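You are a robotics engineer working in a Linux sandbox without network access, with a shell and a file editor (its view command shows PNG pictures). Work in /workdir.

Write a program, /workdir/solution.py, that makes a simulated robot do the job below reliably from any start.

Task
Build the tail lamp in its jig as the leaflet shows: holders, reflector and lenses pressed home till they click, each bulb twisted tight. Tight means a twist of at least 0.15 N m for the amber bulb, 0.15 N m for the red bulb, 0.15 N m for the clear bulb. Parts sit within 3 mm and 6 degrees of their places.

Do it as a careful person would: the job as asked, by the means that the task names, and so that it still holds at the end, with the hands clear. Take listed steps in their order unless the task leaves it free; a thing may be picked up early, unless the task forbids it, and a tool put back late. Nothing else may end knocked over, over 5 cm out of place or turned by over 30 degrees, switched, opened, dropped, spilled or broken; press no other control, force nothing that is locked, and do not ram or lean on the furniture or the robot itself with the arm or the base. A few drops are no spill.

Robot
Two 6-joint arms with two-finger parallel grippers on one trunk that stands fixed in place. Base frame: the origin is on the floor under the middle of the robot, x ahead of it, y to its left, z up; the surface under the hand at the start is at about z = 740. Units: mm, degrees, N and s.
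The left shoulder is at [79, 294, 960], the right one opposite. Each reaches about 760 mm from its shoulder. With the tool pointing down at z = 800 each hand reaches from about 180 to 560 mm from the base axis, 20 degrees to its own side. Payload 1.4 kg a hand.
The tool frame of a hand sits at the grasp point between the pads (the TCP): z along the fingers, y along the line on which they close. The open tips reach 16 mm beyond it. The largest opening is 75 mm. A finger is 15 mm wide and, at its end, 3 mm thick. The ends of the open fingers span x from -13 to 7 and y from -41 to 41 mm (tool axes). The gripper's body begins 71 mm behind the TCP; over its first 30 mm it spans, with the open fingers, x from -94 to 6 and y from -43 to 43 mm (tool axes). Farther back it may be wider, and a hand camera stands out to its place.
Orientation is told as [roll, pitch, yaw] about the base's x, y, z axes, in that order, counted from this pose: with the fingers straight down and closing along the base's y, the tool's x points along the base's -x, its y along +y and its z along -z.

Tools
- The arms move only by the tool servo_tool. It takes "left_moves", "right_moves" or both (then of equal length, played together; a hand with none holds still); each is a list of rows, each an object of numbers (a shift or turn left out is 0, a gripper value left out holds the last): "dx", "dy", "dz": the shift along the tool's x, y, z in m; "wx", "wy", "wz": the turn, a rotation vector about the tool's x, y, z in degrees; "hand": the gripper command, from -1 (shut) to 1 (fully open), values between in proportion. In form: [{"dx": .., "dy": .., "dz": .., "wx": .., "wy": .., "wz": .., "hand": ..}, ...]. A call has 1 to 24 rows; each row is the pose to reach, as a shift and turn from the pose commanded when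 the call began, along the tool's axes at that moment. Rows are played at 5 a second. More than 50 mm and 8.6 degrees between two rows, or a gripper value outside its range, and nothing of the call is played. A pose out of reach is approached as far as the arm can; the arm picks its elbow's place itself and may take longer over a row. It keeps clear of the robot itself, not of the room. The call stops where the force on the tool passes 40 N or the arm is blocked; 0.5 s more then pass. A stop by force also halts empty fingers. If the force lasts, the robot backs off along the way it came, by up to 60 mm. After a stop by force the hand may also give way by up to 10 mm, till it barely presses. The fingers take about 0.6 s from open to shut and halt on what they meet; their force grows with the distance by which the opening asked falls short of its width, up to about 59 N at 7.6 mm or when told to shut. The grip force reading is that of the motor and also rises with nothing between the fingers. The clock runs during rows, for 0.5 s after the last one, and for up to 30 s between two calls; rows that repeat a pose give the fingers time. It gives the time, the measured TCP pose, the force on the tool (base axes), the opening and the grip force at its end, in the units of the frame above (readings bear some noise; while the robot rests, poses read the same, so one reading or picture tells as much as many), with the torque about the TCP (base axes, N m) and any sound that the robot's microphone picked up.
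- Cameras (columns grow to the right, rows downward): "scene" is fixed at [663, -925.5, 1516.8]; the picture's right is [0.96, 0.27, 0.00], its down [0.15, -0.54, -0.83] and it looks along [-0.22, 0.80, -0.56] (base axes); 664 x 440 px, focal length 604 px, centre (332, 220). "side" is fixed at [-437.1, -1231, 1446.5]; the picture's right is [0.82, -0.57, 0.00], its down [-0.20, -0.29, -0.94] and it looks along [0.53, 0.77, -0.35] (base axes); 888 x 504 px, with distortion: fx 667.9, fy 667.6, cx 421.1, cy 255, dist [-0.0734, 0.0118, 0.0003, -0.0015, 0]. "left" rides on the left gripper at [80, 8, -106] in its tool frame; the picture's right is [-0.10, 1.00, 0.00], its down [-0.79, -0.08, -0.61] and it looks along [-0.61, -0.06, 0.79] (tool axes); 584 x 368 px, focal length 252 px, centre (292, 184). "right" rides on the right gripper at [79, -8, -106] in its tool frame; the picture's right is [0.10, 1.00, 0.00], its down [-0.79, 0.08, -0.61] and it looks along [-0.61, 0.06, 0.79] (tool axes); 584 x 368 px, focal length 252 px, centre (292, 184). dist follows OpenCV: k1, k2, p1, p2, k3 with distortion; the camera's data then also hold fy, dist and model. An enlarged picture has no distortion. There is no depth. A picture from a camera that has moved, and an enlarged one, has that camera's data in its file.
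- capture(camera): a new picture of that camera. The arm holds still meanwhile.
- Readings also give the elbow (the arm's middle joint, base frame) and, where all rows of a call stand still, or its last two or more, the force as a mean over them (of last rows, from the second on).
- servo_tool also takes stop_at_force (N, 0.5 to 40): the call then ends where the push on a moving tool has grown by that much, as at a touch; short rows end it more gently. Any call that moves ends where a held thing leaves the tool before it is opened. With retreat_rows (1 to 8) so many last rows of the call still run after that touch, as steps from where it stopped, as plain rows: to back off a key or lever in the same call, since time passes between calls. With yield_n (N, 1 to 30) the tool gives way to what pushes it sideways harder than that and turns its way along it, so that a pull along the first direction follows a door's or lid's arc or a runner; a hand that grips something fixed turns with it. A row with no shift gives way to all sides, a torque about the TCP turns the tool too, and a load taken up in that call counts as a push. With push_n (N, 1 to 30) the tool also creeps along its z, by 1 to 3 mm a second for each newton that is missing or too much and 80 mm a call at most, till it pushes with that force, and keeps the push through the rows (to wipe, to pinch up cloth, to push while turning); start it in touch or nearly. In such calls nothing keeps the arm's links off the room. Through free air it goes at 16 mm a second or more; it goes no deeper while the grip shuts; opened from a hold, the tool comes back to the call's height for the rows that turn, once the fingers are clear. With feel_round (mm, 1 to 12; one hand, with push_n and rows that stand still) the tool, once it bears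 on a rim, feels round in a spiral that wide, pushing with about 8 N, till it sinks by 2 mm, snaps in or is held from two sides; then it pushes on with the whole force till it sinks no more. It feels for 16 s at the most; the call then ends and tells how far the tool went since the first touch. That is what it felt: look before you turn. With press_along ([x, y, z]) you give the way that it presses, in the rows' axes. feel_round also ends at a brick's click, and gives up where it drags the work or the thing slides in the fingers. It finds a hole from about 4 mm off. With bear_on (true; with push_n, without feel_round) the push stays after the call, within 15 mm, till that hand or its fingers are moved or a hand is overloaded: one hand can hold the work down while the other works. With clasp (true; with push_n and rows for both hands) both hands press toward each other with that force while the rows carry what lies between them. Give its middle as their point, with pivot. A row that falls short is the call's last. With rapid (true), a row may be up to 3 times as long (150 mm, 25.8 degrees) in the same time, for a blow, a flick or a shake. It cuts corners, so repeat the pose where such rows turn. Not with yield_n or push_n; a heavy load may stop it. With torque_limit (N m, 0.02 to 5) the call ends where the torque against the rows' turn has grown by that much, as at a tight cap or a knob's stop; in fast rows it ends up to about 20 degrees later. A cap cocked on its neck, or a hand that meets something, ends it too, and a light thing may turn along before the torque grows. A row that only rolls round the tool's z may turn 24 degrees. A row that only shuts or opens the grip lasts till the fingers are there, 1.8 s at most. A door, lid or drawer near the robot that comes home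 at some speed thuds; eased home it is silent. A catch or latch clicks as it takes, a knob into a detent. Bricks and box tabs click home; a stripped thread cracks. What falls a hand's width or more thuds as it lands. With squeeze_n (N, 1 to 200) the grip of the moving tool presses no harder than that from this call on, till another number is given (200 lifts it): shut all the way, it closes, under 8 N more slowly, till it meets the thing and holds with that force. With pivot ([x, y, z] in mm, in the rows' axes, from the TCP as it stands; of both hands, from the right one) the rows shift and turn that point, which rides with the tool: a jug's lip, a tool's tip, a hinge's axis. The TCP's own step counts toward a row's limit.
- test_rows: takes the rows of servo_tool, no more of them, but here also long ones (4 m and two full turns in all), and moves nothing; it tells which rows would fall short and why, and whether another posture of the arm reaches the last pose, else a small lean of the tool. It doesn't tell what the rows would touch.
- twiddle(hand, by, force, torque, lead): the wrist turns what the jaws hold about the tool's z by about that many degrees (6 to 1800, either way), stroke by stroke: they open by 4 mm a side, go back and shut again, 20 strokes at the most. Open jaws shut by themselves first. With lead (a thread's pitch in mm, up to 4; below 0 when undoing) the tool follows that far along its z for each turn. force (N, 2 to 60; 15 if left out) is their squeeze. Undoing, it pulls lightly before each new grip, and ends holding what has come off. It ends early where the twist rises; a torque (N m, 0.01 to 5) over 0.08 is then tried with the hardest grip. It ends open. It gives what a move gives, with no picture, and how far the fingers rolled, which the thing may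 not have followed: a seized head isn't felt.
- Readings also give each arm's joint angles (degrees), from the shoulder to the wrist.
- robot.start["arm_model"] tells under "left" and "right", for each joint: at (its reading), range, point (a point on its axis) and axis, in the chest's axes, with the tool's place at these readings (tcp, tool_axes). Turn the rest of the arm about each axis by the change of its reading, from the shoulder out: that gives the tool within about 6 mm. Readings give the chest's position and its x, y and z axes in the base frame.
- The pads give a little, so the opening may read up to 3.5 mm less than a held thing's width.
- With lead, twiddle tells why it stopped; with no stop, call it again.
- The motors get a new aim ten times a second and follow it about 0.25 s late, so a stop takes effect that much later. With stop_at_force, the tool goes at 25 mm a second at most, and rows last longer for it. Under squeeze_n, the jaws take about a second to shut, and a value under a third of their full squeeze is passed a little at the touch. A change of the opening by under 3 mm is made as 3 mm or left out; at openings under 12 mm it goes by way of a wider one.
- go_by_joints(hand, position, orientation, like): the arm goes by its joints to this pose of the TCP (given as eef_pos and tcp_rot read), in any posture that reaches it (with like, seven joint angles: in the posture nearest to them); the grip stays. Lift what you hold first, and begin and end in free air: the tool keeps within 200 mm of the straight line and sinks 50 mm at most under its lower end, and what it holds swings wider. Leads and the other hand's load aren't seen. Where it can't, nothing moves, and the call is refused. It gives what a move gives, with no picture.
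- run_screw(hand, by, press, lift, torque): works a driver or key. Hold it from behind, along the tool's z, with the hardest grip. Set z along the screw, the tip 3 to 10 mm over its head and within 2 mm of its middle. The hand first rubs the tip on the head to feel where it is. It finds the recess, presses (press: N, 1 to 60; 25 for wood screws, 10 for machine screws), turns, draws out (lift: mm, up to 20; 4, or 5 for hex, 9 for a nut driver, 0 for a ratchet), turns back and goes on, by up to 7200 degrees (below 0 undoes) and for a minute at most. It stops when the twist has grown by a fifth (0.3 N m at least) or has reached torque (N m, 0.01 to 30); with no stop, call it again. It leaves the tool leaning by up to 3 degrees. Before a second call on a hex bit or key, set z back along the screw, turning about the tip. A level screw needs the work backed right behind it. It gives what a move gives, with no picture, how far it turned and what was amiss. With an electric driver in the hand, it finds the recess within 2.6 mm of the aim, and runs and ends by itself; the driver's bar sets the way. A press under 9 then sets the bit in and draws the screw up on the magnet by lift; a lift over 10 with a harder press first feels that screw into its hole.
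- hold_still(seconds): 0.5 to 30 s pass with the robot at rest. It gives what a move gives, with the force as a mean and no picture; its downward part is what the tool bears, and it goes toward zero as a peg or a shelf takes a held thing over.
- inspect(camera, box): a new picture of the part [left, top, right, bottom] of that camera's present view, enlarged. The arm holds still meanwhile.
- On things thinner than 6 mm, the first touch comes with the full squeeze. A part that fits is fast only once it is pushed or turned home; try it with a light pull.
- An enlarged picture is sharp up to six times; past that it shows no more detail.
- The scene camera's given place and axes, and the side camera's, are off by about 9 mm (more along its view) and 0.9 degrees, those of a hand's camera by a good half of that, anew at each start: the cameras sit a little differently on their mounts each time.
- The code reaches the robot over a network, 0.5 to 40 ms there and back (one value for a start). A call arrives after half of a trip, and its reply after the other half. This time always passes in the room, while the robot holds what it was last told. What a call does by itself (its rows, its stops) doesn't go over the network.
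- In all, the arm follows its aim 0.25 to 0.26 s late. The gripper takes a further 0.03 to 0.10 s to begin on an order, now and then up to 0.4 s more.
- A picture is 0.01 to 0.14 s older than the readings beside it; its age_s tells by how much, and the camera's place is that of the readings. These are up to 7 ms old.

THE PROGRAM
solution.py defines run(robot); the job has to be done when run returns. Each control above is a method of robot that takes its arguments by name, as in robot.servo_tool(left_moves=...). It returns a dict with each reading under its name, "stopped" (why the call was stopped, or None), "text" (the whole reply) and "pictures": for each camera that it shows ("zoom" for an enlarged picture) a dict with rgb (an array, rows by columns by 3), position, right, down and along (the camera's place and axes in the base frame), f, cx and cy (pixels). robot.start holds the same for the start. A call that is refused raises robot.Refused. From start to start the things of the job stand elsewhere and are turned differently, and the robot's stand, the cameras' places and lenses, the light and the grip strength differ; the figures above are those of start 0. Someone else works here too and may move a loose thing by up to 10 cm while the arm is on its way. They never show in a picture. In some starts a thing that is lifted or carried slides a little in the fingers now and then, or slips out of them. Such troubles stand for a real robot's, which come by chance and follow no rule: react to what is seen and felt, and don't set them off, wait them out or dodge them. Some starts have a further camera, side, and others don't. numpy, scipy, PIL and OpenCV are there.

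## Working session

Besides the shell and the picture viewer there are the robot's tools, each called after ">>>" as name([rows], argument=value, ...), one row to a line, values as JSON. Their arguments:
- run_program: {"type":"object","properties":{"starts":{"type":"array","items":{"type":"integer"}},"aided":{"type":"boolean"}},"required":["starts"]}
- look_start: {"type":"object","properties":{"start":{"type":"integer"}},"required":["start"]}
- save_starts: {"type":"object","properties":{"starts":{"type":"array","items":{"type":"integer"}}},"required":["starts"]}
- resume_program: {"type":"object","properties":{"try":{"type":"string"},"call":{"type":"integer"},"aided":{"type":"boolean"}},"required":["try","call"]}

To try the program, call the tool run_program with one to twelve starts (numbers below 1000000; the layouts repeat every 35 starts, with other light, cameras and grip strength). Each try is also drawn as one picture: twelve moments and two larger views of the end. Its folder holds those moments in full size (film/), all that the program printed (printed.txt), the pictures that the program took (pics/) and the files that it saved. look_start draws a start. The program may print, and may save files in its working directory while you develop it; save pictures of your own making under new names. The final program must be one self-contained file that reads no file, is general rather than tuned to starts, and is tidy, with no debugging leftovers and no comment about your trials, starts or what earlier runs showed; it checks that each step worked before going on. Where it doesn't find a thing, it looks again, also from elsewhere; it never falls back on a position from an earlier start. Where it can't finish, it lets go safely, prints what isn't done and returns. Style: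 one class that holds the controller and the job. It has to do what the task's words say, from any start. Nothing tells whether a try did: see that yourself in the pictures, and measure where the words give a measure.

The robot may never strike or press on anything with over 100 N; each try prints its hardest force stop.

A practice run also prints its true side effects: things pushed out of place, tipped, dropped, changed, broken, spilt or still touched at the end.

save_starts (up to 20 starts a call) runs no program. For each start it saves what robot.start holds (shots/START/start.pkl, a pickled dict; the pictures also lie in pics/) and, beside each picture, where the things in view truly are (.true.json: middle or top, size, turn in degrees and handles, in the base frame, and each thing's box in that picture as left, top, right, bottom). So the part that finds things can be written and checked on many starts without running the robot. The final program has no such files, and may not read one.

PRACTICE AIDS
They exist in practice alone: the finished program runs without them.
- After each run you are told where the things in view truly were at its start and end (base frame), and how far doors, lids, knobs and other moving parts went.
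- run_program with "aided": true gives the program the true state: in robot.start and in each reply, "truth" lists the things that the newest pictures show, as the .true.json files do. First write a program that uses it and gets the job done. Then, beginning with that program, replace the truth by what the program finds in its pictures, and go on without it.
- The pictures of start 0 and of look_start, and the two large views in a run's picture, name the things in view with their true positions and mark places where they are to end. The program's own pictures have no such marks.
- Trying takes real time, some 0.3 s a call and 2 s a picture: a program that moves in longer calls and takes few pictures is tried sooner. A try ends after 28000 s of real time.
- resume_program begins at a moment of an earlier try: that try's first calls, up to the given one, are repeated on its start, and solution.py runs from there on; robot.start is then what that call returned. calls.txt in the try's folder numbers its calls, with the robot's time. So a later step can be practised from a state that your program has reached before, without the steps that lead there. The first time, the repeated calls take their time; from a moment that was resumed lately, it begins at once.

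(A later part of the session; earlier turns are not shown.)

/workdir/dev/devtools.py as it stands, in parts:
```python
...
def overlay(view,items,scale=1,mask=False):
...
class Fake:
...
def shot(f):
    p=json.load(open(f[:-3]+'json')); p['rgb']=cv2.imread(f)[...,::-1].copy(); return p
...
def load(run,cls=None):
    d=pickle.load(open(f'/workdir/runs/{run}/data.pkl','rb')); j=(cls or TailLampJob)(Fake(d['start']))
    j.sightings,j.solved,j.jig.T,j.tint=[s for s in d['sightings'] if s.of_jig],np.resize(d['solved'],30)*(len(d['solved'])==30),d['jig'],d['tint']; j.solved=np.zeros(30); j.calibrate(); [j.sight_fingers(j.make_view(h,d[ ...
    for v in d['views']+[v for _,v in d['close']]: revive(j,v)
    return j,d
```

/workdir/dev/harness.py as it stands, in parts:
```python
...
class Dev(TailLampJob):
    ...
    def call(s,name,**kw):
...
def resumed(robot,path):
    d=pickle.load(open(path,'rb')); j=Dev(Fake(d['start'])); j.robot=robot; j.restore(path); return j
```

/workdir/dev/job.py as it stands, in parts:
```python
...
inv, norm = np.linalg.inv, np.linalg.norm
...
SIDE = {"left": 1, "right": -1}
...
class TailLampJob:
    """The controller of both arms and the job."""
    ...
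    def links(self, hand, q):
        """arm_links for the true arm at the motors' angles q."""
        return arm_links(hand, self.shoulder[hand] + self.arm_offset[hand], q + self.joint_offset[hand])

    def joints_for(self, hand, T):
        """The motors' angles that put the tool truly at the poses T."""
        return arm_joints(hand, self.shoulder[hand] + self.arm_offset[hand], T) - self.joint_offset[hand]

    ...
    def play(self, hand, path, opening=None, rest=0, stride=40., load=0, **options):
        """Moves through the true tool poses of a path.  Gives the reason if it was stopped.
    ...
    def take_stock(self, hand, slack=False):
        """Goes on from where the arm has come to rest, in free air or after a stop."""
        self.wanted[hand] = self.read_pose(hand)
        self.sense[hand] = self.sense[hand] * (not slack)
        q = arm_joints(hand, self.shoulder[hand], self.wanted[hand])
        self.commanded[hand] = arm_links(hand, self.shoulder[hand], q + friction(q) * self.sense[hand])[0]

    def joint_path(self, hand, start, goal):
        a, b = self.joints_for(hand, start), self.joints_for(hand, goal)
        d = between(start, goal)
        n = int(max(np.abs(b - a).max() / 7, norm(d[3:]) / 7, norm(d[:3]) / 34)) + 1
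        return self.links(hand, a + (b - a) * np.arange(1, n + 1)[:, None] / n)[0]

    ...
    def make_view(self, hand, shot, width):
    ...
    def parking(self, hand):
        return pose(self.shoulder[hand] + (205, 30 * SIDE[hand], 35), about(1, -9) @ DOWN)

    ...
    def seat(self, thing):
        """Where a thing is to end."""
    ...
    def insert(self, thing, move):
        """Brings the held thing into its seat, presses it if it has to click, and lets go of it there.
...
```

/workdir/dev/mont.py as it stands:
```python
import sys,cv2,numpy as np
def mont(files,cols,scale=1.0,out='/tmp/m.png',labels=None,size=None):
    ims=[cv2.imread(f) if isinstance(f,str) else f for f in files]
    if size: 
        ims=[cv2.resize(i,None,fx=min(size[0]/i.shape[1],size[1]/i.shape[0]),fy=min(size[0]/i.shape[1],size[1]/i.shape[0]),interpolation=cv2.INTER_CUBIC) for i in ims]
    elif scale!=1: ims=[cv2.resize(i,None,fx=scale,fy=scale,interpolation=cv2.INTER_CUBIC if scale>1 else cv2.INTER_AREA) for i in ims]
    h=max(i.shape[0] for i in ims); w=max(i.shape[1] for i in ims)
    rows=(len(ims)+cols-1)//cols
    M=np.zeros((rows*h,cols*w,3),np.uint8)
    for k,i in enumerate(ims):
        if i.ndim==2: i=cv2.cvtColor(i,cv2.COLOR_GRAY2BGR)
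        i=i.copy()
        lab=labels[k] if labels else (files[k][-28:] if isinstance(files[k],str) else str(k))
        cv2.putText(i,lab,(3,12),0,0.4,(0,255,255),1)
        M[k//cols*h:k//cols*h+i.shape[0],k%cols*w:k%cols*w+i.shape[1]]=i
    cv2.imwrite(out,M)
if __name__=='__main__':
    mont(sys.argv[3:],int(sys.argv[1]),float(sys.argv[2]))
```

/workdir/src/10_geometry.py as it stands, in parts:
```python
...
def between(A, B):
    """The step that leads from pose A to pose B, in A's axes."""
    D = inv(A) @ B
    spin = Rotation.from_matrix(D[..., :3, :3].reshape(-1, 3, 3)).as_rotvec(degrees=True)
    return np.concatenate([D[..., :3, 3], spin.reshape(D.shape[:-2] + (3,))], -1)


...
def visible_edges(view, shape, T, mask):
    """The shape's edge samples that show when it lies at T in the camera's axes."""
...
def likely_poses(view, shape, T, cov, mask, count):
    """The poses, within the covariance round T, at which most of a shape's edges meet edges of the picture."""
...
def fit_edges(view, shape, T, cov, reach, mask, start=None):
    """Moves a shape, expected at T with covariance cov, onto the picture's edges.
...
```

View /tmp/m.png

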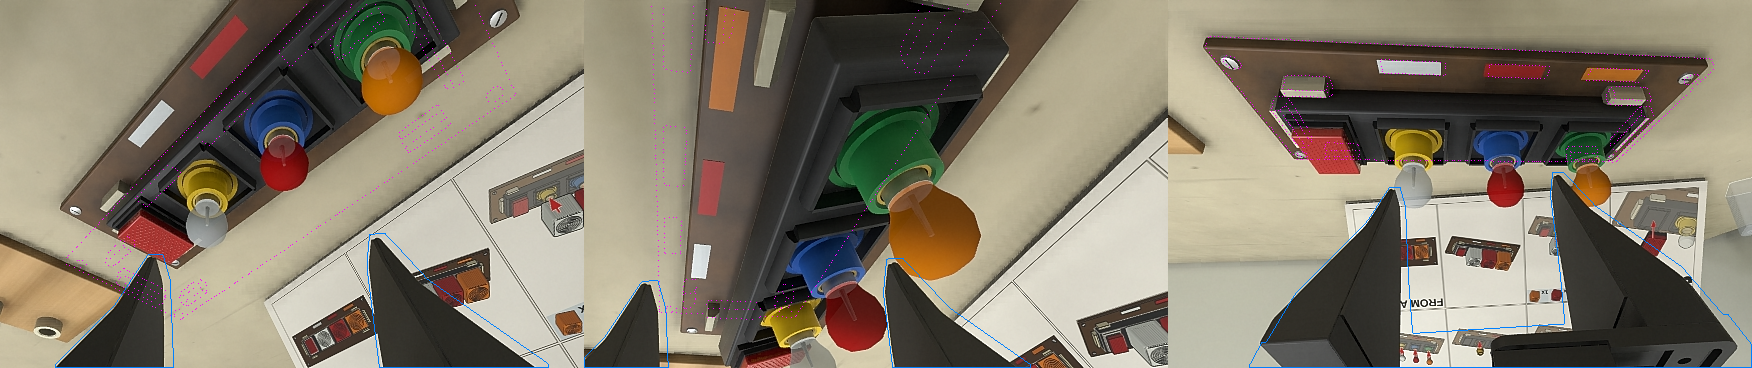

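```bash
cd /workdir && cat > dev/calres.py <<'E'
import sys; sys.path.insert(0,'/workdir/dev')
from devtools import *
def state(run):
    sts=sorted(glob.glob(run+'/st/*.pkl'),key=lambda p:int(p.split('/')[-1][:-4]))
    d=pickle.load(open(sts[0],'rb')); j=TailLampJob(Fake(d['start']))
    for k in 'joint_offset arm_offset mount tint sightings solved'.split(): setattr(j,k,d[k])
    j.jig.T=d['things']['jig'].T
    return j
if __name__=='__main__':
  for run in sorted(sum((glob.glob('/workdir/runs/'+a+'*') for a in sys.argv[1:]),[])):
    if not glob.glob(run+'/st/*.pkl'): continue
    j=state(run)
    for h in SIDE:
        R=np.array([between(j.jig.T,j.links(h,s.joints)[0]@j.mount[h]@s.seen) for s in j.sightings if s.hand==h and s.of_jig])
        print(run[14:],h[0],j.joint_offset[h],'mm',norm(R[:,:3],axis=1),'deg',norm(R[:,3:],axis=1))
E
python3 dev/calres.py 026 029 031
```

```text
026_start0 l [ 0.1 -0.4  0.9 -1.8  0.4 -6.2] mm [1.8 1.2 0.3 1.2 1.9 1.1 0.5] deg [0.5 0.4 0.4 0.5 0.6 0.8 0.3]
026_start0 r [ 0.4  1.  -0.3 -0.2  1.7 -3.3] mm [0.5 0.9 1.3 0.8 0.6 0.7] deg [0.7 0.3 0.2 0.6 0.5 0.3]
026_start1 l [ 0.1 -0.3  1.7 -0.8 -0.5  0.2] mm [1.9 1.2 0.4 0.5 0.9 0.5 0.4] deg [0.4 0.2 0.5 0.3 0.5 0.6 0.8]
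026_start1 r [-0.1  1.  -0.1 -1.3  0.4  0.6] mm [1.8 6.2 1.1 1.3 1.1 1.7 0.6] deg [0.9 1.1 0.2 0.9 0.7 0.6 0.2]
029_start0 l [ 0.1 -0.4  0.8 -1.8  0.4 -6.2] mm [1.7 1.3 0.5 0.9 1.9 1.2 0.6] deg [0.5 0.4 0.5 0.4 0.6 0.8 0.3]
029_start0 r [ 0.3  1.1 -0.3 -0.3  1.7 -3.3] mm [0.6 0.7 0.9 0.5 0.8 0.4] deg [0.7 0.3 0.2 0.7 0.5 0.2]
029_start2 l [ 0.2  0.6  0.6 -2.3  0.7  1. ] mm [1.9 2.4 0.4 0.6 0.9 1.6 0.9] deg [0.5 0.6 0.7 0.5 0.6 0.6 0.3]
029_start2 r [ 0.2  1.  -0.6  2.9  0.8 -1.4] mm [1.1 1.7 1.2 1.3 0.5] deg [0.8 0.5 0.4 0.8 0.5]
029_start3 l [-0.3  1.  -1.   3.8 -0.9  3.2] mm [4.2 1.4 1.3 0.5 0.5 1.8 1.8] deg [0.7 0.6 0.6 0.3 0.5 0.7 0.3]
029_start3 r [-0.4  1.6 -1.3  4.7 -0.7 -6.4] mm [2.8 2.1 0.3 4.2 1.1 1.3 2.1] deg [1.  0.7 1.4 0.8 0.9 1.1 0.6]
029_start4 l [-0.2  1.3 -1.9  1.4  1.4 -2.1] mm [3.6 1.8 0.8 1.1 0.4 1.5 0.9] deg [0.7 0.4 0.3 0.4 0.3 0.7 0.3]
029_start4 r [ 0.   0.5 -0.8 -1.5  1.6  2.8] mm [1.  1.  0.6 0.8 0.9 0.5] deg [0.4 0.3 0.4 0.5 0.5 0.2]
029_start5 l [ 0.  -0.1  0.9  0.7 -0.3 -0.1] mm [0.8 1.8 0.4 0.7 1.6 1.2 0.8] deg [0.2 0.2 0.4 0.3 0.5 0.4 0.2]
029_start5 r [-0.2  1.  -1.5 -0.8  0.8 -2.1] mm [1.8 0.7 2.1 1.1 1.2 1.2] deg [0.7 0.3 0.1 0.6 0.6 0.2]
029_start6 l [-0.3  1.1 -2.1 -0.5  1.1  3.3] mm [2.4 2.1 0.7 0.6 1.2 1.1] deg [0.7 0.5 0.3 0.5 0.8 0.4]
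029_start6 r [-0.2  0.9 -2.1  2.2  0.8  2. ] mm [2.1 1.1 0.8 0.3 1.6 3.2] deg [0.6 0.4 0.3 0.3 0.6 0.3]
031_start10 l [ 0.4  0.4  2.7 -1.3  0.6 -0.3] mm [1.  1.1 1.2 1.1 0.7] deg [0.7 0.4 0.3 0.8 0.4]
031_start10 r [ 0.   0.  -1.1 -1.8  1.3  0.3] mm [1.1 1.7 1.  1.9 0.7 0.7] deg [0.3 0.2 0.3 0.4 0.4 0.4]
031_start2 l [ 0.2  0.1  1.3 -2.9  0.8  1. ] mm [1.1 2.7 0.7 0.5 1.1 1.5 0.9] deg [0.5 0.5 0.6 0.4 0.4 0.5 0.2]
031_start2 r [ 0.   0.9 -0.2  2.5  0.8 -1.5] mm [1.1 1.7 0.3 1.2 1.2 1.4 1.1] deg [0.6 0.3 0.8 0.4 0.7 0.8 0.4]
031_start3 l [-0.6  1.  -1.5  4.1 -1.   2.8] mm [4.1 1.5 1.6 0.5 0.9 1.5] deg [0.5 0.7 0.6 0.2 0.5 0.2]
031_start3 r [-0.7  2.2 -2.2  5.1 -0.7 -6.5] mm [4.7 2.5 0.7 2.5 1.8 1.3 2.6] deg [1.1 0.9 1.7 0.8 1.  1.  0.6]
031_start7 l [-0.5  0.7 -1.8  0.3  0.1  0.5] mm [2.3 0.5 1.3 0.7 0.5 1.3] deg [0.4 0.2 0.1 0.3 0.4 0. ]
031_start7 r [-0.4  0.7  0.7  0.4 -1.  -3.3] mm [1.1 2.2 1.1 0.8 1.6 1.6] deg [0.5 0.7 0.4 0.8 1.  0.5]
031_start8 l [-0.3  0.4 -1.6 -3.4  0.1  5.1] mm [ 8.4  3.  10.3 13.5  1.1  1.7] deg [3.2 0.3 1.8 3.6 0.4 0.5]
031_start8 r [ 0.3  1.  -0.   2.4  1.6  1.4] mm [2.7 2.1 0.7 0.7 1.1 1.1] deg [0.8 0.5 0.5 0.4 0.9 0.4]
031_start9 l [-0.1  0.2  1.1 -0.2  0.4  1.4] mm [1.3 1.5 0.5 0.6 1.7 1.  0.8] deg [0.2 0.2 0.3 0.3 0.3 0.6 0.3]
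031_start9 r [-0.4  1.   0.8  2.3 -0.9  0.3] mm [1.7 1.  1.1 0.3 1.5 1.5] deg [0.7 0.4 0.3 0.6 0.9 0.2]
```

```bash
cd /workdir && cat > dev/truej.py <<'E'
from calres import *
run=sys.argv[1]; h=sys.argv[2]; j=state('/workdir/runs/'+run); lim=int(sys.argv[3])
out=[]
for f in sorted(glob.glob(f'/workdir/runs/{run}/pics/*.png')):
    n=int(f.split('/')[-1].split('_')[0])
    if n>lim or not(f.endswith(h+'.png') or f.endswith('zoom.png')): continue
    p=shot(f)
    v=j.make_view(h,p,75. if n>100 else 0.)
    if not(np.all(v.joints>JOINT_LOW-3) and np.all(v.joints<JOINT_HIGH+3)): continue
    X=visible_edges(v,j.jig.shape,inv(v.T)@j.jig.T,v.mask)[0]
    if len(X)<200: continue
    best=None
    tools=j.links(h,v.joints+np.eye(7,6)*(.3,.3,.5,3.5,3.5,3.5))[0]; J=between(j.jig.T,tools[6]@inv(tools[:6])@j.jig.T); cov=J.T@J+np.diag(np.square([1.5]*3+[.4]*3))
    for st in likely_poses(v,j.jig.shape,j.jig.T,cov,v.mask,8):
        fit=fit_edges(v,j.jig.shape,j.jig.T,cov,8,v.mask,st)
        if fit and (best is None or fit.found>best.found): best=fit
    if not best or best.found<.62: continue
    cam=j.jig.T@inv(best.T)@v.T
    res=lambda d:np.r_[between(j.links(h,v.joints+d)[0]@j.mount[h],cam)*(1,1,1,4,4,4),d/np.array((.3,.3,.5,5,5,5))]
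    d=least_squares(res,np.zeros(6)).x
    print(n,f'{best.found:.2f}',v.joints.round(),'off',d+j.joint_offset[h],'res',norm(res(d)[:6]).round(1))
E
cd dev; OMP_NUM_THREADS=1 python3 truej.py 031_start8 left 620
```

```text
0 0.84 [32. 17. 85. 79. 90. 31.] off [-0.2  0.3 -1.9 -3.2 -0.   5.3] res 0.4
5 0.80 [ -7.  -3. 112.  71.  90.  -6.] off [-0.2  0.1 -1.4 -4.  -0.5  5.4] res 1.0
9 0.90 [-4. 36. 62. 82. 90. -4.] off [-0.4  0.1 -1.7 -3.5 -0.5  5.3] res 1.0
59 0.82 [22. 20. 75. 86. 90. 10.] off [-0.1  0.2 -1.5 -3.9 -0.1  5.4] res 0.6
62 0.87 [47. 28. 74. 78. 90. 32.] off [-0.2  0.4 -1.7 -3.4  0.2  5. ] res 0.1
66 0.92 [44. 52. 41. 82. 98. 43.] off [ 0.   0.3 -1.6 -3.3  0.2  5.2] res 0.9
69 0.92 [ 23.  52.  53.  67.  67. 108.] off [-0.2  0.2 -1.6 -2.9 -0.2  5. ] res 0.8
73 0.93 [ 51.  57.  55.  57. 121.  24.] off [-0.3  0.3 -1.7 -3.   0.3  5.3] res 0.2
76 0.91 [26. 68. 31. 74. 73. 42.] off [-0.4 -0.5 -2.4 -4.   0.   4.7] res 3.4
80 0.88 [ 36.  57.  38.  75.  87. -20.] off [-0.1  0.3 -1.6 -3.3  0.5  5.5] res 0.5
83 0.93 [ 43.  43.  77.  39. 106.  23.] off [-0.3  0.2 -1.6 -2.9  0.3  5. ] res 0.5
192 0.66 [ 44.  31.  88.  63.  83. 103.] off [-0.8  1.7 -1.9 -2.5 -2.6 -0.1] res 4.8
256 1.00 [36. 37. 87. 56. 99. 94.] off [-0.8  1.6  0.1 -5.1 -1.7 -1. ] res 2.4
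368 0.68 [ 33.  56.  51.  61. 108.  41.] off [-0.2 -0.  -1.6 -2.9 -0.3  4.9] res 1.9
382 0.68 [ 33.  55.  52.  60. 108.  41.] off [-0.4 -0.  -1.6 -3.  -0.3  5. ] res 1.9
402 0.77 [ 30.  51.  64.  49.  69. -46.] off [ 0.   0.7  0.7 -1.4  0.8  5.6] res 4.7
406 0.81 [ 47.  53.  58.  53. 115.  46.] off [-0.5  0.3 -2.1 -2.4 -0.2  5.2] res 1.3
596 0.73 [ 46.  54.  57.  53. 115.  47.] off [-0.4  0.2 -1.8 -2.7  0.   5.1] res 0.2
615 0.84 [ 23.  56.  47.  78.  79. 108.] off [-0.5  0.1 -1.6 -2.9 -0.3  5. ] res 1.2
617 0.88 [ 23.  59.  37.  86.  79. 108.] off [-0.5  0.1 -1.6 -3.  -0.3  4.9] res 2.2
```

```bash
cd /workdir && cat > solution.py <<'E'
import sys
sys.path.insert(0,'/workdir/dev')
from harness import *
def run(robot):
    print(robot.start['text'][:900])
    for cam in ('scene','left'):
        r=robot.capture(camera=cam)
    r=robot.hold_still(seconds=2); print(r['text'][:600])
    r=robot.capture(camera='left')
E
ls runs/031_start8 | head -20; sed -n 1,3p runs/031_start8/calls.txt
```

```text
calls.txt
cases
film
film.png
log.txt
ov
pics
printed.txt
solution.py
st
1 0.8 s test_rows
2 2.1 s servo_tool
3 2.1 s test_rows
```

>>> resume_program(try="031_start8", call=543, aided=true)

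```text
start 8: the program ran to its end; ended at 583 s after 4 calls; force stops 0; side effects: none; picture: runs/032_start8/film.png
truly, at the start (base frame, mm): tail lamp housing middle [308.0, -39.0, 752.0], turned -86.0 degrees; green bulb holder middle [428.0, -106.0, 755.0], turned -32.0 degrees; blue bulb holder middle [545.0, -14.0, 763.0], turned 93.0 degrees; yellow bulb holder middle [440.0, -464.0, 755.0], turned 12.0 degrees; amber bulb middle [583.0, -216.0, 751.0], turned 113.0 degrees; red bulb middle [430.0, -286.0, 761.0], turned -10.0 degrees; clear bulb middle [455.0, -234.0, 751.0], turned -81.0 degrees; red reflector middle [313.0, -244.0, 747.0], turned 22.0 degrees; amber lens middle [459.0, 341.0, 768.0], turned -79.0 degrees; red lens middle [387.0, 138.0, 768.0], turned 150.0 degrees; clear lens middle [616.0, 319.0, 768.0], turned -140.0 degrees; orange lead middle [327.0, -605.0, 743.0]; white lead middle [415.0, -605.0, 743.0]; bulb board middle [449.0, -325.0, 751.0], turned -90.0 degrees; orange plug middle [306.0, -703.0, 747.0], turned -180.0 degrees; orange plug middle [348.0, -703.0, 747.0], turned 180.0 degrees
truly, at the end (base frame, mm): tail lamp housing middle [499.0, -49.0, 760.0], turned -90.0 degrees; green bulb holder middle [499.0, 36.0, 769.0], turned 160.0 degrees; blue bulb holder middle [499.0, -25.0, 769.0], turned -140.0 degrees; yellow bulb holder middle [499.0, -87.0, 769.0], turned 27.0 degrees; amber bulb middle [499.0, 36.0, 792.0], turned 63.0 degrees; red bulb middle [499.0, -25.0, 792.0], turned 66.0 degrees; clear bulb middle [499.0, -87.0, 792.0], turned 84.0 degrees; red reflector middle [499.0, -143.0, 773.0], turned -90.0 degrees; amber lens middle [451.0, 345.0, 768.0], turned -45.0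 degrees; red lens middle [387.0, 138.0, 768.0], turned 150.0 degrees; clear lens middle [616.0, 319.0, 768.0], turned -140.0 degrees; tail lamp leaflet middle [722.0, 40.0, 873.0], turned -82.0 degrees; bulb board middle [449.0, -325.0, 751.0], turned -90.0 degrees; orange lead middle [327.0, -605.0, 743.0]; white lead middle [415.0, -605.0, 743.0]; green lead middle [503.0, -605.0, 743.0]
clock: 580.3
left_eef_pos: [460.4, 2.1, 881.7]
left_tcp_rot: [0.6, -9.2, -44.2]
left_wrist_force: [2.4, -1.7, 0.1]
left_mean force: [0.13, -0.37, 0.23]
left_moment: [0.05, 0.02, 0.02]
left_width: 74.9
left_grip_force: 0.1
left_joint angles: [37.1, 63.5, 0.0, 29.2, 78.1, 89.5, -7.0]
left_elbow: [264.0, 145.0, 1078.0]
right_eef_pos: [264.6, -328.0, 996.4]
right_tcp_rot: [0.9, -12.5, 1.3]
right_wrist_force: [0.2, 1.2, -0.2]
right_mean force: [0.08, -0.09, 0.01]
right_moment: [-0.03, 0.03, 0.0]
right_width: 74.9
right_grip_force: 0.0
right_joint angles: [-8.2, -16.0, 0.0, 113.7, 70.1, 87.1, -9.2]
right_elbow: [8.0, -292.1, 1214.1]
left joints allow a turn about the tool's z of: [110.0, -130.0]
chest position: [-0.1, 0.2, 959.9]
chest axes: [[1.0, 0.0, 0.0], [0.0, 1.0, 0.0], [0.0, 0.0, 1.0]]
clock: 582.8
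left_eef_pos: [460.0, 2.5, 880.8]
left_tcp_rot: [0.6, -9.0, -44.1]
left_wrist_force: [1.9, -1.9, 0.5]
left_mean force: [2.48, -1.83, 0.23]
left_moment: [-0.02, 0.0, -0.01]
left_width: 74.9
left_grip_force: 0.0
left_joint angles: [37.1, 63.5, 0.0, 29.5, 78.0, 89.5, -7.0]
left_elbow: [264.0, 145.0, 1078.0]
right_eef_pos: [264.6, -328.0, 996.4]
right_tcp_rot: [0.9, -12.5, 1.3]
right_wrist_force: [0.4, -0.2, -0.5]
right_mean force: [0.01, 0.08, -0.07]
right_moment: [0.0, -0.03, -0.02]
right_width: 74.9
right_grip_force: 0.1
right_joint angles: [-8.2, -16.0, 0.0, 113.7, 70.1, 87.1, -9.
```

```bash
cd /workdir && ls runs/032_start8/pics; python3 - <<'E'
import sys; sys.path.insert(0,'dev')
from calres import *
j=state('/workdir/runs/031_start8'); ims=[]
for f in sorted(glob.glob('runs/032_start8/pics/*left.png'))[-2:]:
    v=j.make_view('left',shot(f),75.); ims.append(overlay(v,[(j.jig.shape,j.jig.T)],1.4,True))
sc=cv2.imread(sorted(glob.glob('runs/032_start8/pics/*scene.png'))[-1]); sc=cv2.resize(sc,(ims[0].shape[1],int(sc.shape[0]*ims[0].shape[1]/sc.shape[1])))
top=np.hstack(ims); cv2.imwrite('/tmp/m.png',np.vstack([top,np.hstack([sc,sc*0])]))
E
```

```text
591_scene.json
591_scene.png
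592_left.json
592_left.png
594_left.json
594_left.png
```

View /tmp/m.png

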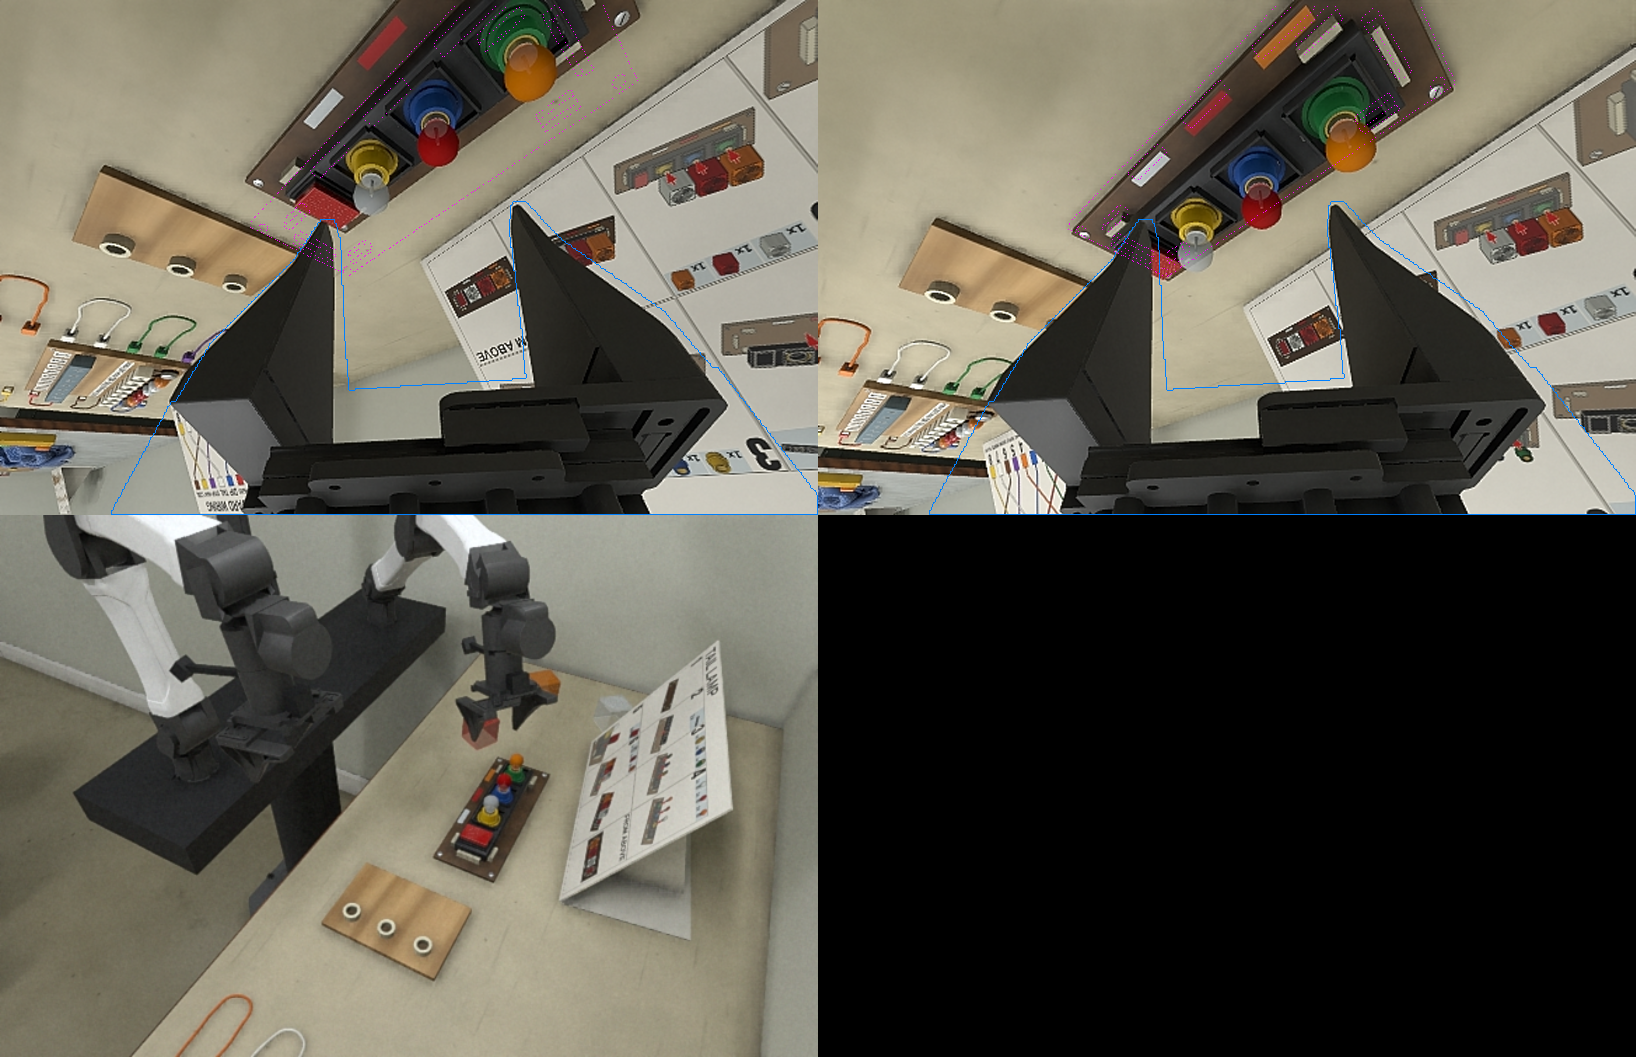

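```bash
cd /workdir && cat > solution.py <<'E'
import sys,time
sys.path.insert(0,'/workdir/dev')
from harness import *
def run(robot):
    for k in range(9):
        r=robot.capture(camera='left'); p=r['pictures']['left']
        g=cv2.cvtColor(np.asarray(p['rgb']),cv2.COLOR_RGB2HSV); m=((g[...,0]>100)&(g[...,0]<125)&(g[...,1]>130)); m[250:]=0
        ys,xs=np.nonzero(m)
        print(k,r.get('clock'),p.get('age_s'),p['position'],p['along'],xs.mean().round(1),ys.mean().round(1),r.get('left_joint angles'),sorted(r)[:3])
        time.sleep(.12)
E
```

```text
(no output)
```

>>> resume_program(try="031_start8", call=543, aided=true)

```text
start 8: the program ran to its end; ended at 581 s after 9 calls; force stops 0; side effects: none; picture: runs/033_start8/film.png
truly, at the start (base frame, mm): tail lamp housing middle [308.0, -39.0, 752.0], turned -86.0 degrees; green bulb holder middle [428.0, -106.0, 755.0], turned -32.0 degrees; blue bulb holder middle [545.0, -14.0, 763.0], turned 93.0 degrees; yellow bulb holder middle [440.0, -464.0, 755.0], turned 12.0 degrees; amber bulb middle [583.0, -216.0, 751.0], turned 113.0 degrees; red bulb middle [430.0, -286.0, 761.0], turned -10.0 degrees; clear bulb middle [455.0, -234.0, 751.0], turned -81.0 degrees; red reflector middle [313.0, -244.0, 747.0], turned 22.0 degrees; amber lens middle [459.0, 341.0, 768.0], turned -79.0 degrees; red lens middle [387.0, 138.0, 768.0], turned 150.0 degrees; clear lens middle [616.0, 319.0, 768.0], turned -140.0 degrees; orange lead middle [327.0, -605.0, 743.0]; white lead middle [415.0, -605.0, 743.0]; bulb board middle [449.0, -325.0, 751.0], turned -90.0 degrees; orange plug middle [306.0, -703.0, 747.0], turned -180.0 degrees; orange plug middle [348.0, -703.0, 747.0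], turned 180.0 degrees
truly, at the end (base frame, mm): tail lamp housing middle [499.0, -49.0, 760.0], turned -90.0 degrees; green bulb holder middle [499.0, 36.0, 769.0], turned 160.0 degrees; blue bulb holder middle [499.0, -25.0, 769.0], turned -140.0 degrees; yellow bulb holder middle [499.0, -87.0, 769.0], turned 27.0 degrees; amber bulb middle [499.0, 36.0, 792.0], turned 63.0 degrees; red bulb middle [499.0, -25.0, 792.0], turned 66.0 degrees; clear bulb middle [499.0, -87.0, 792.0], turned 84.0 degrees; red reflector middle [499.0, -143.0, 773.0], turned -90.0 degrees; amber lens middle [451.0, 345.0, 768.0], turned -45.0 degrees; red lens middle [387.0, 138.0, 768.0], turned 150.0 degrees; clear lens middle [616.0, 319.0, 768.0], turned -140.0 degrees; tail lamp leaflet middle [722.0, 40.0, 873.0], turned -82.0 degrees; bulb board middle [449.0, -325.0, 751.0], turned -90.0 degrees; orange lead middle [327.0, -605.0, 743.0]; white lead middle [415.0, -605.0, 743.0]; green lead middle [503.0, -605.0, 743.0]
0 None 0.047 [396.9  73.4 974.7] [ 0.5 -0.5 -0.7] 308.7 72.1 None ['pictures', 'stopped', 'taken']
1 None 0.03 [396.9  73.3 974.6] [ 0.5 -0.5 -0.7] 308.8 81.3 None ['pictures', 'stopped', 'taken']
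2 None 0.037 [396.9  73.3 974.7] [ 0.5 -0.5 -0.7] 309.6 88.6 None ['pictures', 'stopped', 'taken']
3 None 0.043 [396.9  73.3 974.6] [ 0.5 -0.5 -0.7] 310.2 95.8 None ['pictures', 'stopped', 'taken']
4 None 0.016 [397.   73.2 974.7] [ 0.5 -0.5 -0.7] 311.0 104.6 None ['pictures', 'stopped', 'taken']
5 None 0.023 [396.9  73.2 974.6] [ 0.5 -0.5 -0.7] 311.9 111.2 None ['pictures', 'stopped', 'taken']
6 None 0.019 [396.8  73.4 974.3] [ 0.5 -0.5 -0.7] 312.4 118.1 None ['pictures', 'stopped', 'taken']
7 None 0.026 [396.7  73.4 974.1] [ 0.5 -0.5 -0.7] 312.4 120.0 None ['pictures', 'stopped', 'taken']
8 None 0.032 [396.7  73.4 974.1] [ 0.5 -0.5 -0.7] 312.3 120.0 None ['pictures', 'stopped', 'taken']
```

```bash
cd /workdir && cat > solution.py <<'E'
import sys,time
sys.path.insert(0,'/workdir/dev')
from harness import *
def run(robot):
    j=resumed(robot,'/workdir/runs/031_start8/st/550.pkl'); h='left'
    time.sleep(1.5); j.call('hold_still',seconds=.5)
    for k in SIDE: j.take_stock(k,True)
    blue=j.seat(j.things['blue holder'])
    def watch(name,n=5):
        out=[]
        for k in range(n):
            p=robot.capture(camera='left')['pictures']['left']
            g=cv2.cvtColor(np.asarray(p['rgb']),cv2.COLOR_RGB2HSV); m=((g[...,0]>100)&(g[...,0]<125)&(g[...,1]>130)); m[250:]=0
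            ys,xs=np.nonzero(m); out.append(np.array([xs.mean(),ys.mean()])); time.sleep(.25)
        print(name,np.round(j.reading['left_joint angles']),[tuple((o-out[-1]).round().astype(int).tolist()) for o in out])
    q0=j.joints_for(h,j.aim(h))
    def go(q,name):
        T=j.links(h,np.array(q,float))[0]; r=j.play(h,j.joint_path(h,j.aim(h),T),None,2); watch(name+str(r or ''))
    go(q0+(0,-25,45,-20,0,0),'bend'); go(q0,'stretch')
    go(q0+(0,-25,45,-20,0,0),'bend'); go(q0+(0,-25,45,-45,0,0),'q4-'); go(q0+(0,-25,45,-20,0,0),'q4+')
    go(q0+(-35,-25,45,-20,0,0),'q1'); go(q0+(0,-25,45,-20,0,0),'q1 back')
    go(q0+(0,-25,45,-20,0,60),'q6'); go(q0+(0,-25,45,-20,0,0),'q6 back')
    go(q0+(-35,-40,60,-20,0,50),'far'); go(q0,'stretch')
E
```

```text
(no output)
```

>>> resume_program(try="031_start8", call=543, aided=true)

```text
start 8: the program ran to its end; ended at 626 s after 67 calls; force stops 0; side effects: none; picture: runs/034_start8/film.png
truly, at the start (base frame, mm): tail lamp housing middle [308.0, -39.0, 752.0], turned -86.0 degrees; green bulb holder middle [428.0, -106.0, 755.0], turned -32.0 degrees; blue bulb holder middle [545.0, -14.0, 763.0], turned 93.0 degrees; yellow bulb holder middle [440.0, -464.0, 755.0], turned 12.0 degrees; amber bulb middle [583.0, -216.0, 751.0], turned 113.0 degrees; red bulb middle [430.0, -286.0, 761.0], turned -10.0 degrees; clear bulb middle [455.0, -234.0, 751.0], turned -81.0 degrees; red reflector middle [313.0, -244.0, 747.0], turned 22.0 degrees; amber lens middle [459.0, 341.0, 768.0], turned -79.0 degrees; red lens middle [387.0, 138.0, 768.0], turned 150.0 degrees; clear lens middle [616.0, 319.0, 768.0], turned -140.0 degrees; orange lead middle [327.0, -605.0, 743.0]; white lead middle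 [415.0, -605.0, 743.0]; bulb board middle [449.0, -325.0, 751.0], turned -90.0 degrees; orange plug middle [306.0, -703.0, 747.0], turned -180.0 degrees; orange plug middle [348.0, -703.0, 747.0], turned 180.0 degrees
truly, at the end (base frame, mm): tail lamp housing middle [499.0, -49.0, 760.0], turned -90.0 degrees; green bulb holder middle [499.0, 36.0, 769.0], turned 160.0 degrees; blue bulb holder middle [499.0, -25.0, 769.0], turned -140.0 degrees; yellow bulb holder middle [499.0, -87.0, 769.0], turned 27.0 degrees; amber bulb middle [499.0, 36.0, 792.0], turned 63.0 degrees; red bulb middle [499.0, -25.0, 792.0], turned 66.0 degrees; clear bulb middle [499.0, -87.0, 792.0], turned 84.0 degrees; red reflector middle [499.0, -143.0, 773.0], turned -90.0 degrees; amber lens middle [451.0, 345.0, 768.0], turned -45.0 degrees; red lens middle [387.0, 138.0, 768.0], turned 150.0 degrees; clear lens middle [616.0, 319.0, 768.0], turned -140.0 degrees; tail lamp leaflet middle [722.0, 40.0, 873.0], turned -82.0 degrees; bulb board middle [449.0, -325.0, 751.0], turned -90.0 degrees; orange lead middle [327.0, -605.0, 743.0]; white lead middle [415.0, -605.0, 743.0]; green lead middle [503.0, -605.0, 743.0]
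bend [37. 38.  0. 76. 57. 89. -7.] [(4, 41), (2, 27), (1, 14), (0, 1), (0, 0)]
stretch [37. 63.  0. 30. 78. 89. -7.] [(-4, -47), (-2, -33), (-2, -18), (-1, -4), (0, 0)]
bend [37. 38.  0. 76. 57. 89. -7.] [(3, 36), (2, 23), (1, 10), (0, 0), (0, 0)]
q4- [37. 38.  0. 75. 33. 89. -6.] [(-8, 7), (5, -4), (-2, 0), (3, -3), (0, 0)]
q4+ [37. 38.  0. 75. 57. 89. -7.] [(0, 0), (0, 0), (0, 0), (0, 0), (0, 0)]
q1 [ 2. 38.  0. 76. 58. 89. -6.] [(5, -6), (0, -3), (10, 1), (7, 1), (0, 0)]
q1 back [37. 38.  0. 75. 57. 89. -7.] [(0, 0), (0, 0), (0, 0), (0, 0), (0, 0)]
q6 [37. 38.  0. 74. 58. 89. 53.] [(0, 0), (0, 0), (0, 0), (0, 0), (0, 0)]
q6 back [37. 38.  0. 75. 58. 89. -6.] [(0, 0), (0, 0), (0, 0), (0, 0), (0, 0)]
solution.py:14: RuntimeWarning: Mean of empty slice.
  ys,xs=np.nonzero(m); out.append(np.array([xs.mean(),ys.mean()])); time.sleep(.25)
  ret = ret.dtype.type(ret / rcount)
solution.py:15: RuntimeWarning: invalid value encountered in cast
  print(name,np.round(j.reading['left_joint angles']),[tuple((o-out[-1]).round().astype(int).tolist()) for o in out])
far [ 2. 23.  0. 91. 57. 89. 43.] [(-9223372036854775808, -9223372036854775808), (-9223372036854775808, -9223372036854775808), (-9223372036854775808, -9223372036854775808), (-9223372036854775808, -9223372036854775808), (-9223372036854775808, -9223372036854775808)]
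stretch [37. 64.  0. 28. 79. 89. -6.] [(-2, -43), (-1, -28), (-1, -14), (0, -1), (0, 0)]
```

```bash
cd /workdir && cat > solution.py <<'E'
import sys,time
sys.path.insert(0,'/workdir/dev')
from harness import *
def run(robot):
    j=Dev(robot)
    for h in SIDE:
        o='right' if h=='left' else 'left'
        j.play(o,j.joint_path(o,j.aim(o),j.parking(o)),None,0)
        def watch(name,n=4):
            ims=[]
            for k in range(n):
                p=robot.capture(camera=h)['pictures'][h]
                ims.append(cv2.GaussianBlur(cv2.cvtColor(np.asarray(p['rgb']),cv2.COLOR_RGB2GRAY)[:150].astype(np.float32),(0,0),1)); time.sleep(.4)
            t=ims[-1][55:95,150:430]; out=[]
            for im in ims[:-1]:
                _,_,_,c=cv2.minMaxLoc(cv2.matchTemplate(im,t,cv2.TM_CCOEFF_NORMED)); out.append((c[0]-150,c[1]-55))
            print(h,name,np.round(j.reading[h+'_joint angles']),out)
        def go(q,name=None):
            T=j.links(h,np.array(q,float))[0]; r=j.play(h,j.joint_path(h,j.aim(h),T),None,2)
            watch(name+str(r or '')) if name else time.sleep(1.5)
        q0=np.array([37,36,76,57,89,-7.])
        go(q0); go(q0+(0,23,-45,20,0,0),'stretch'); go(q0,'bend'); go(q0+(0,0,-40,40,0,0)-(0,0,0,15,0,0)); go(q0,'q3+'); go(q0+(0,-30,0,20,0,0)); go(q0,'q2+')
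E
```

```text
(no output)
```

>>> run_program(starts=[8,0,7], aided=true)

```text
start 8: the program ran to its end; ended at 60 s after 48 calls; force stops 0; side effects: none; picture: runs/035_start8/film.png
truly, at the start (base frame, mm): tail lamp housing middle [308.0, -39.0, 752.0], turned -86.0 degrees; green bulb holder middle [428.0, -106.0, 755.0], turned -32.0 degrees; blue bulb holder middle [545.0, -14.0, 763.0], turned 93.0 degrees; yellow bulb holder middle [440.0, -464.0, 755.0], turned 12.0 degrees; amber bulb middle [583.0, -216.0, 751.0], turned 113.0 degrees; red bulb middle [430.0, -286.0, 761.0], turned -10.0 degrees; clear bulb middle [455.0, -234.0, 751.0], turned -81.0 degrees; red reflector middle [313.0, -244.0, 747.0], turned 22.0 degrees; amber lens middle [459.0, 341.0, 768.0], turned -79.0 degrees; red lens middle [387.0, 138.0, 768.0], turned 150.0 degrees; clear lens middle [616.0, 319.0, 768.0], turned -140.0 degrees; orange lead middle [327.0, -605.0, 743.0]; white lead middle [415.0, -605.0, 743.0]; bulb board middle [449.0, -325.0, 751.0], turned -90.0 degrees; orange plug middle [306.0, -703.0, 747.0], turned -180.0 degrees; orange plug middle [348.0, -703.0, 747.0], turned 180.0 degrees
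truly, at the end (base frame, mm): tail lamp housing middle [308.0, -39.0, 752.0], turned -86.0 degrees; green bulb holder middle [428.0, -106.0, 755.0], turned -32.0 degrees; blue bulb holder middle [545.0, -14.0, 763.0], turned 93.0 degrees; yellow bulb holder middle [440.0, -464.0, 755.0], turned 12.0 degrees; amber bulb middle [583.0, -216.0, 751.0], turned 113.0 degrees; red bulb middle [430.0, -286.0, 761.0], turned -10.0 degrees; clear bulb middle [455.0, -234.0, 751.0], turned -81.0 degrees; red reflector middle [313.0, -244.0, 747.0], turned 22.0 degrees; amber lens middle [459.0, 341.0, 768.0], turned -79.0 degrees; red lens middle [387.0, 138.0, 768.0], turned 150.0 degrees; clear lens middle [616.0, 319.0, 768.0], turned -140.0 degrees; bulb board middle [449.0, -325.0, 751.0], turned -90.0 degrees; tail lamp leaflet middle [722.0, 40.0, 873.0], turned -82.0 degrees
left stretch [37. 60.  0. 30. 79. 89. -7.] [(-5, -46), (-2, -25), (0, -3)]
left bend [37. 36.  0. 76. 57. 89. -7.] [(1, 45), (1, 20), (0, 0)]
left q3+ [37. 36.  0. 76. 57. 89. -7.] [(0, -1), (0, 0), (0, 0)]
left q2+ [37. 36.  0. 76. 57. 89. -7.] [(0, 0), (0, 0), (0, 0)]
right stretch [37. 59.  0. 31. 77. 89. -7.] [(0, 0), (0, 0), (0, 0)]
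right bend [37. 36.  0. 76. 57. 89. -7.] [(0, 0), (0, 0), (0, 0)]
right q3+ [37. 36.  0. 76. 57. 89. -7.] [(0, 0), (0, 0), (0, 0)]
right q2+ [37. 36.  0. 76. 57. 89. -7.] [(0, 0), (0, 0), (0, 0)]

start 0: the program ran to its end; ended at 61 s after 48 calls; force stops 0; side effects: none; picture: runs/035_start0/film.png
truly, at the start (base frame, mm): tail lamp housing middle [278.0, 122.0, 752.0], turned 90.0 degrees; green bulb holder middle [217.0, 132.0, 755.0], turned 96.0 degrees; blue bulb holder middle [359.0, 9.0, 756.0], turned 94.0 degrees; yellow bulb holder middle [436.0, 128.0, 763.0], turned -170.0 degrees; amber bulb middle [259.0, -201.0, 751.0], turned 123.0 degrees; red bulb middle [419.0, 75.0, 759.0], turned 36.0 degrees; clear bulb middle [482.0, -176.0, 761.0], turned -83.0 degrees; red reflector middle [598.0, -161.0, 747.0], turned -116.0 degrees; amber lens middle [361.0, 349.0, 768.0], turned -20.0 degrees; red lens middle [552.0, 135.0, 768.0], turned 80.0 degrees; clear lens middle [543.0, 332.0, 768.0], turned -153.0 degrees; bulb board middle [406.0, -224.0, 751.0], turned -89.0 degrees; tail lamp leaflet middle [730.0, 116.0, 873.0], turned -97.0 degrees; orange lead middle [277.0, -455.0, 743.0]; white lead middle [366.0, -455.0, 743.0]; green lead middle [454.0, -455.0, 743.0]
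truly, at the end (base frame, mm): tail lamp housing middle [278.0, 122.0, 752.0], turned 90.0 degrees; green bulb holder middle [217.0, 132.0, 755.0], turned 96.0 degrees; blue bulb holder middle [359.0, 9.0, 756.0], turned 94.0 degrees; yellow bulb holder middle [436.0, 128.0, 763.0], turned -170.0 degrees; amber bulb middle [259.0, -201.0, 751.0], turned 123.0 degrees; red bulb middle [419.0, 75.0, 759.0], turned 36.0 degrees; clear bulb middle [482.0, -176.0, 761.0], turned -83.0 degrees; red reflector middle [598.0, -161.0, 747.0], turned -116.0 degrees; amber lens middle [361.0, 349.0, 768.0], turned -20.0 degrees; red lens middle [552.0, 135.0, 768.0], turned 80.0 degrees; clear lens middle [543.0, 332.0, 768.0], turned -153.0 degrees; bulb board middle [406.0, -224.0, 751.0], turned -89.0 degrees; tail lamp leaflet middle [730.0, 116.0, 873.0], turned -97.0 degrees; white lead middle [366.0, -455.0, 743.0]; green lead middle [454.0, -455.0, 743.0]
left stretch [37. 59.  0. 30. 77. 89. -7.] [(0, 0), (0, 0), (0, 0)]
left bend [37. 36.  0. 76. 57. 89. -7.] [(0, 0), (0, 0), (0, 0)]
left q3+ [37. 36.  0. 76. 57. 89. -7.] [(0, 0), (0, 0), (0, 0)]
left q2+ [37. 36.  0. 77. 57. 89. -7.] [(0, 0), (0, 0), (0, 0)]
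right stretch [37. 59.  0. 32. 77. 89. -7.] [(0, 1), (0, 0), (0, 0)]
right bend [37. 36.  0. 76. 57. 89. -7.] [(0, 0), (0, 0), (0, 0)]
right q3+ [37. 36.  0. 76. 57. 89. -7.] [(0, 0), (0, 0), (0, 0)]
right q2+ [37. 36.  0. 76. 57. 90. -7.] [(0, 0), (0, 0), (0, 0)]

start 7: the program ran to its end; ended at 60 s after 48 calls; force stops 0; side effects: none; picture: runs/035_start7/film.png
truly, at the start (base frame, mm): tail lamp housing middle [324.0, 76.0, 752.0], turned -81.0 degrees; green bulb holder middle [505.0, -62.0, 763.0], turned -93.0 degrees; blue bulb holder middle [608.0, -83.0, 755.0], turned 143.0 degrees; yellow bulb holder middle [415.0, 35.0, 755.0], turned -38.0 degrees; amber bulb middle [288.0, -302.0, 751.0], turned 175.0 degrees; red bulb middle [307.0, -408.0, 751.0], turned -19.0 degrees; clear bulb middle [361.0, -153.0, 751.0], turned 138.0 degrees; red reflector middle [602.0, -202.0, 747.0], turned 29.0 degrees; amber lens middle [605.0, 95.0, 768.0], turned -90.0 degrees; red lens middle [567.0, 228.0, 768.0], turned -155.0 degrees; clear lens middle [416.0, 258.0, 768.0], turned -29.0 degrees; bulb board middle [459.0, -285.0, 751.0], turned -93.0 degrees; orange lead middle [327.0, -555.0, 743.0]; white lead middle [415.0, -555.0, 743.0]; tail lamp leaflet middle [783.0, -108.0, 873.0], turned -82.0 degrees
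truly, at the end (base frame, mm): tail lamp housing middle [324.0, 76.0, 752.0], turned -81.0 degrees; green bulb holder middle [505.0, -62.0, 763.0], turned -93.0 degrees; blue bulb holder middle [608.0, -83.0, 755.0], turned 143.0 degrees; yellow bulb holder middle [415.0, 35.0, 755.0], turned -38.0 degrees; amber bulb middle [288.0, -302.0, 751.0], turned 175.0 degrees; red bulb middle [307.0, -408.0, 751.0], turned -19.0 degrees; clear bulb middle [361.0, -153.0, 751.0], turned 138.0 degrees; red reflector middle [602.0, -202.0, 747.0], turned 29.0 degrees; amber lens middle [605.0, 95.0, 768.0], turned -90.0 degrees; red lens middle [567.0, 228.0, 768.0], turned -155.0 degrees; clear lens middle [416.0, 258.0, 768.0], turned -29.0 degrees; bulb board middle [459.0, -285.0, 751.0], turned -93.0 degrees; tail lamp leaflet middle [783.0, -108.0, 873.0], turned -82.0 degrees
left stretch [37. 59.  0. 31. 77. 89. -7.] [(0, 0), (0, 0), (0, 0)]
left bend [37. 36.  0. 76. 57. 89. -7.] [(0, 0), (0, 0), (0, 0)]
left q3+ [37. 36.  0. 76. 57. 89. -7.] [(0, -1), (0, 0), (0, 0)]
left q2+ [37. 36.  0. 76. 57. 89. -7.] [(0, 0), (0, 0), (0, 0)]
right stretch [37. 59.  0. 31. 77. 89. -7.] [(0, 0), (0, 0), (0, 0)]
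right bend [37. 36.  0. 77. 56. 89. -7.] [(0, 0), (0, 0), (0, 0)]
right q3+ [37. 36.  0. 76. 57. 89. -7.] [(0, 0), (0, 0), (0, 0)]
right q2+ [37. 36.  0. 76. 57. 89. -7.] [(0, 0), (0, 0), (0, 0)]
```

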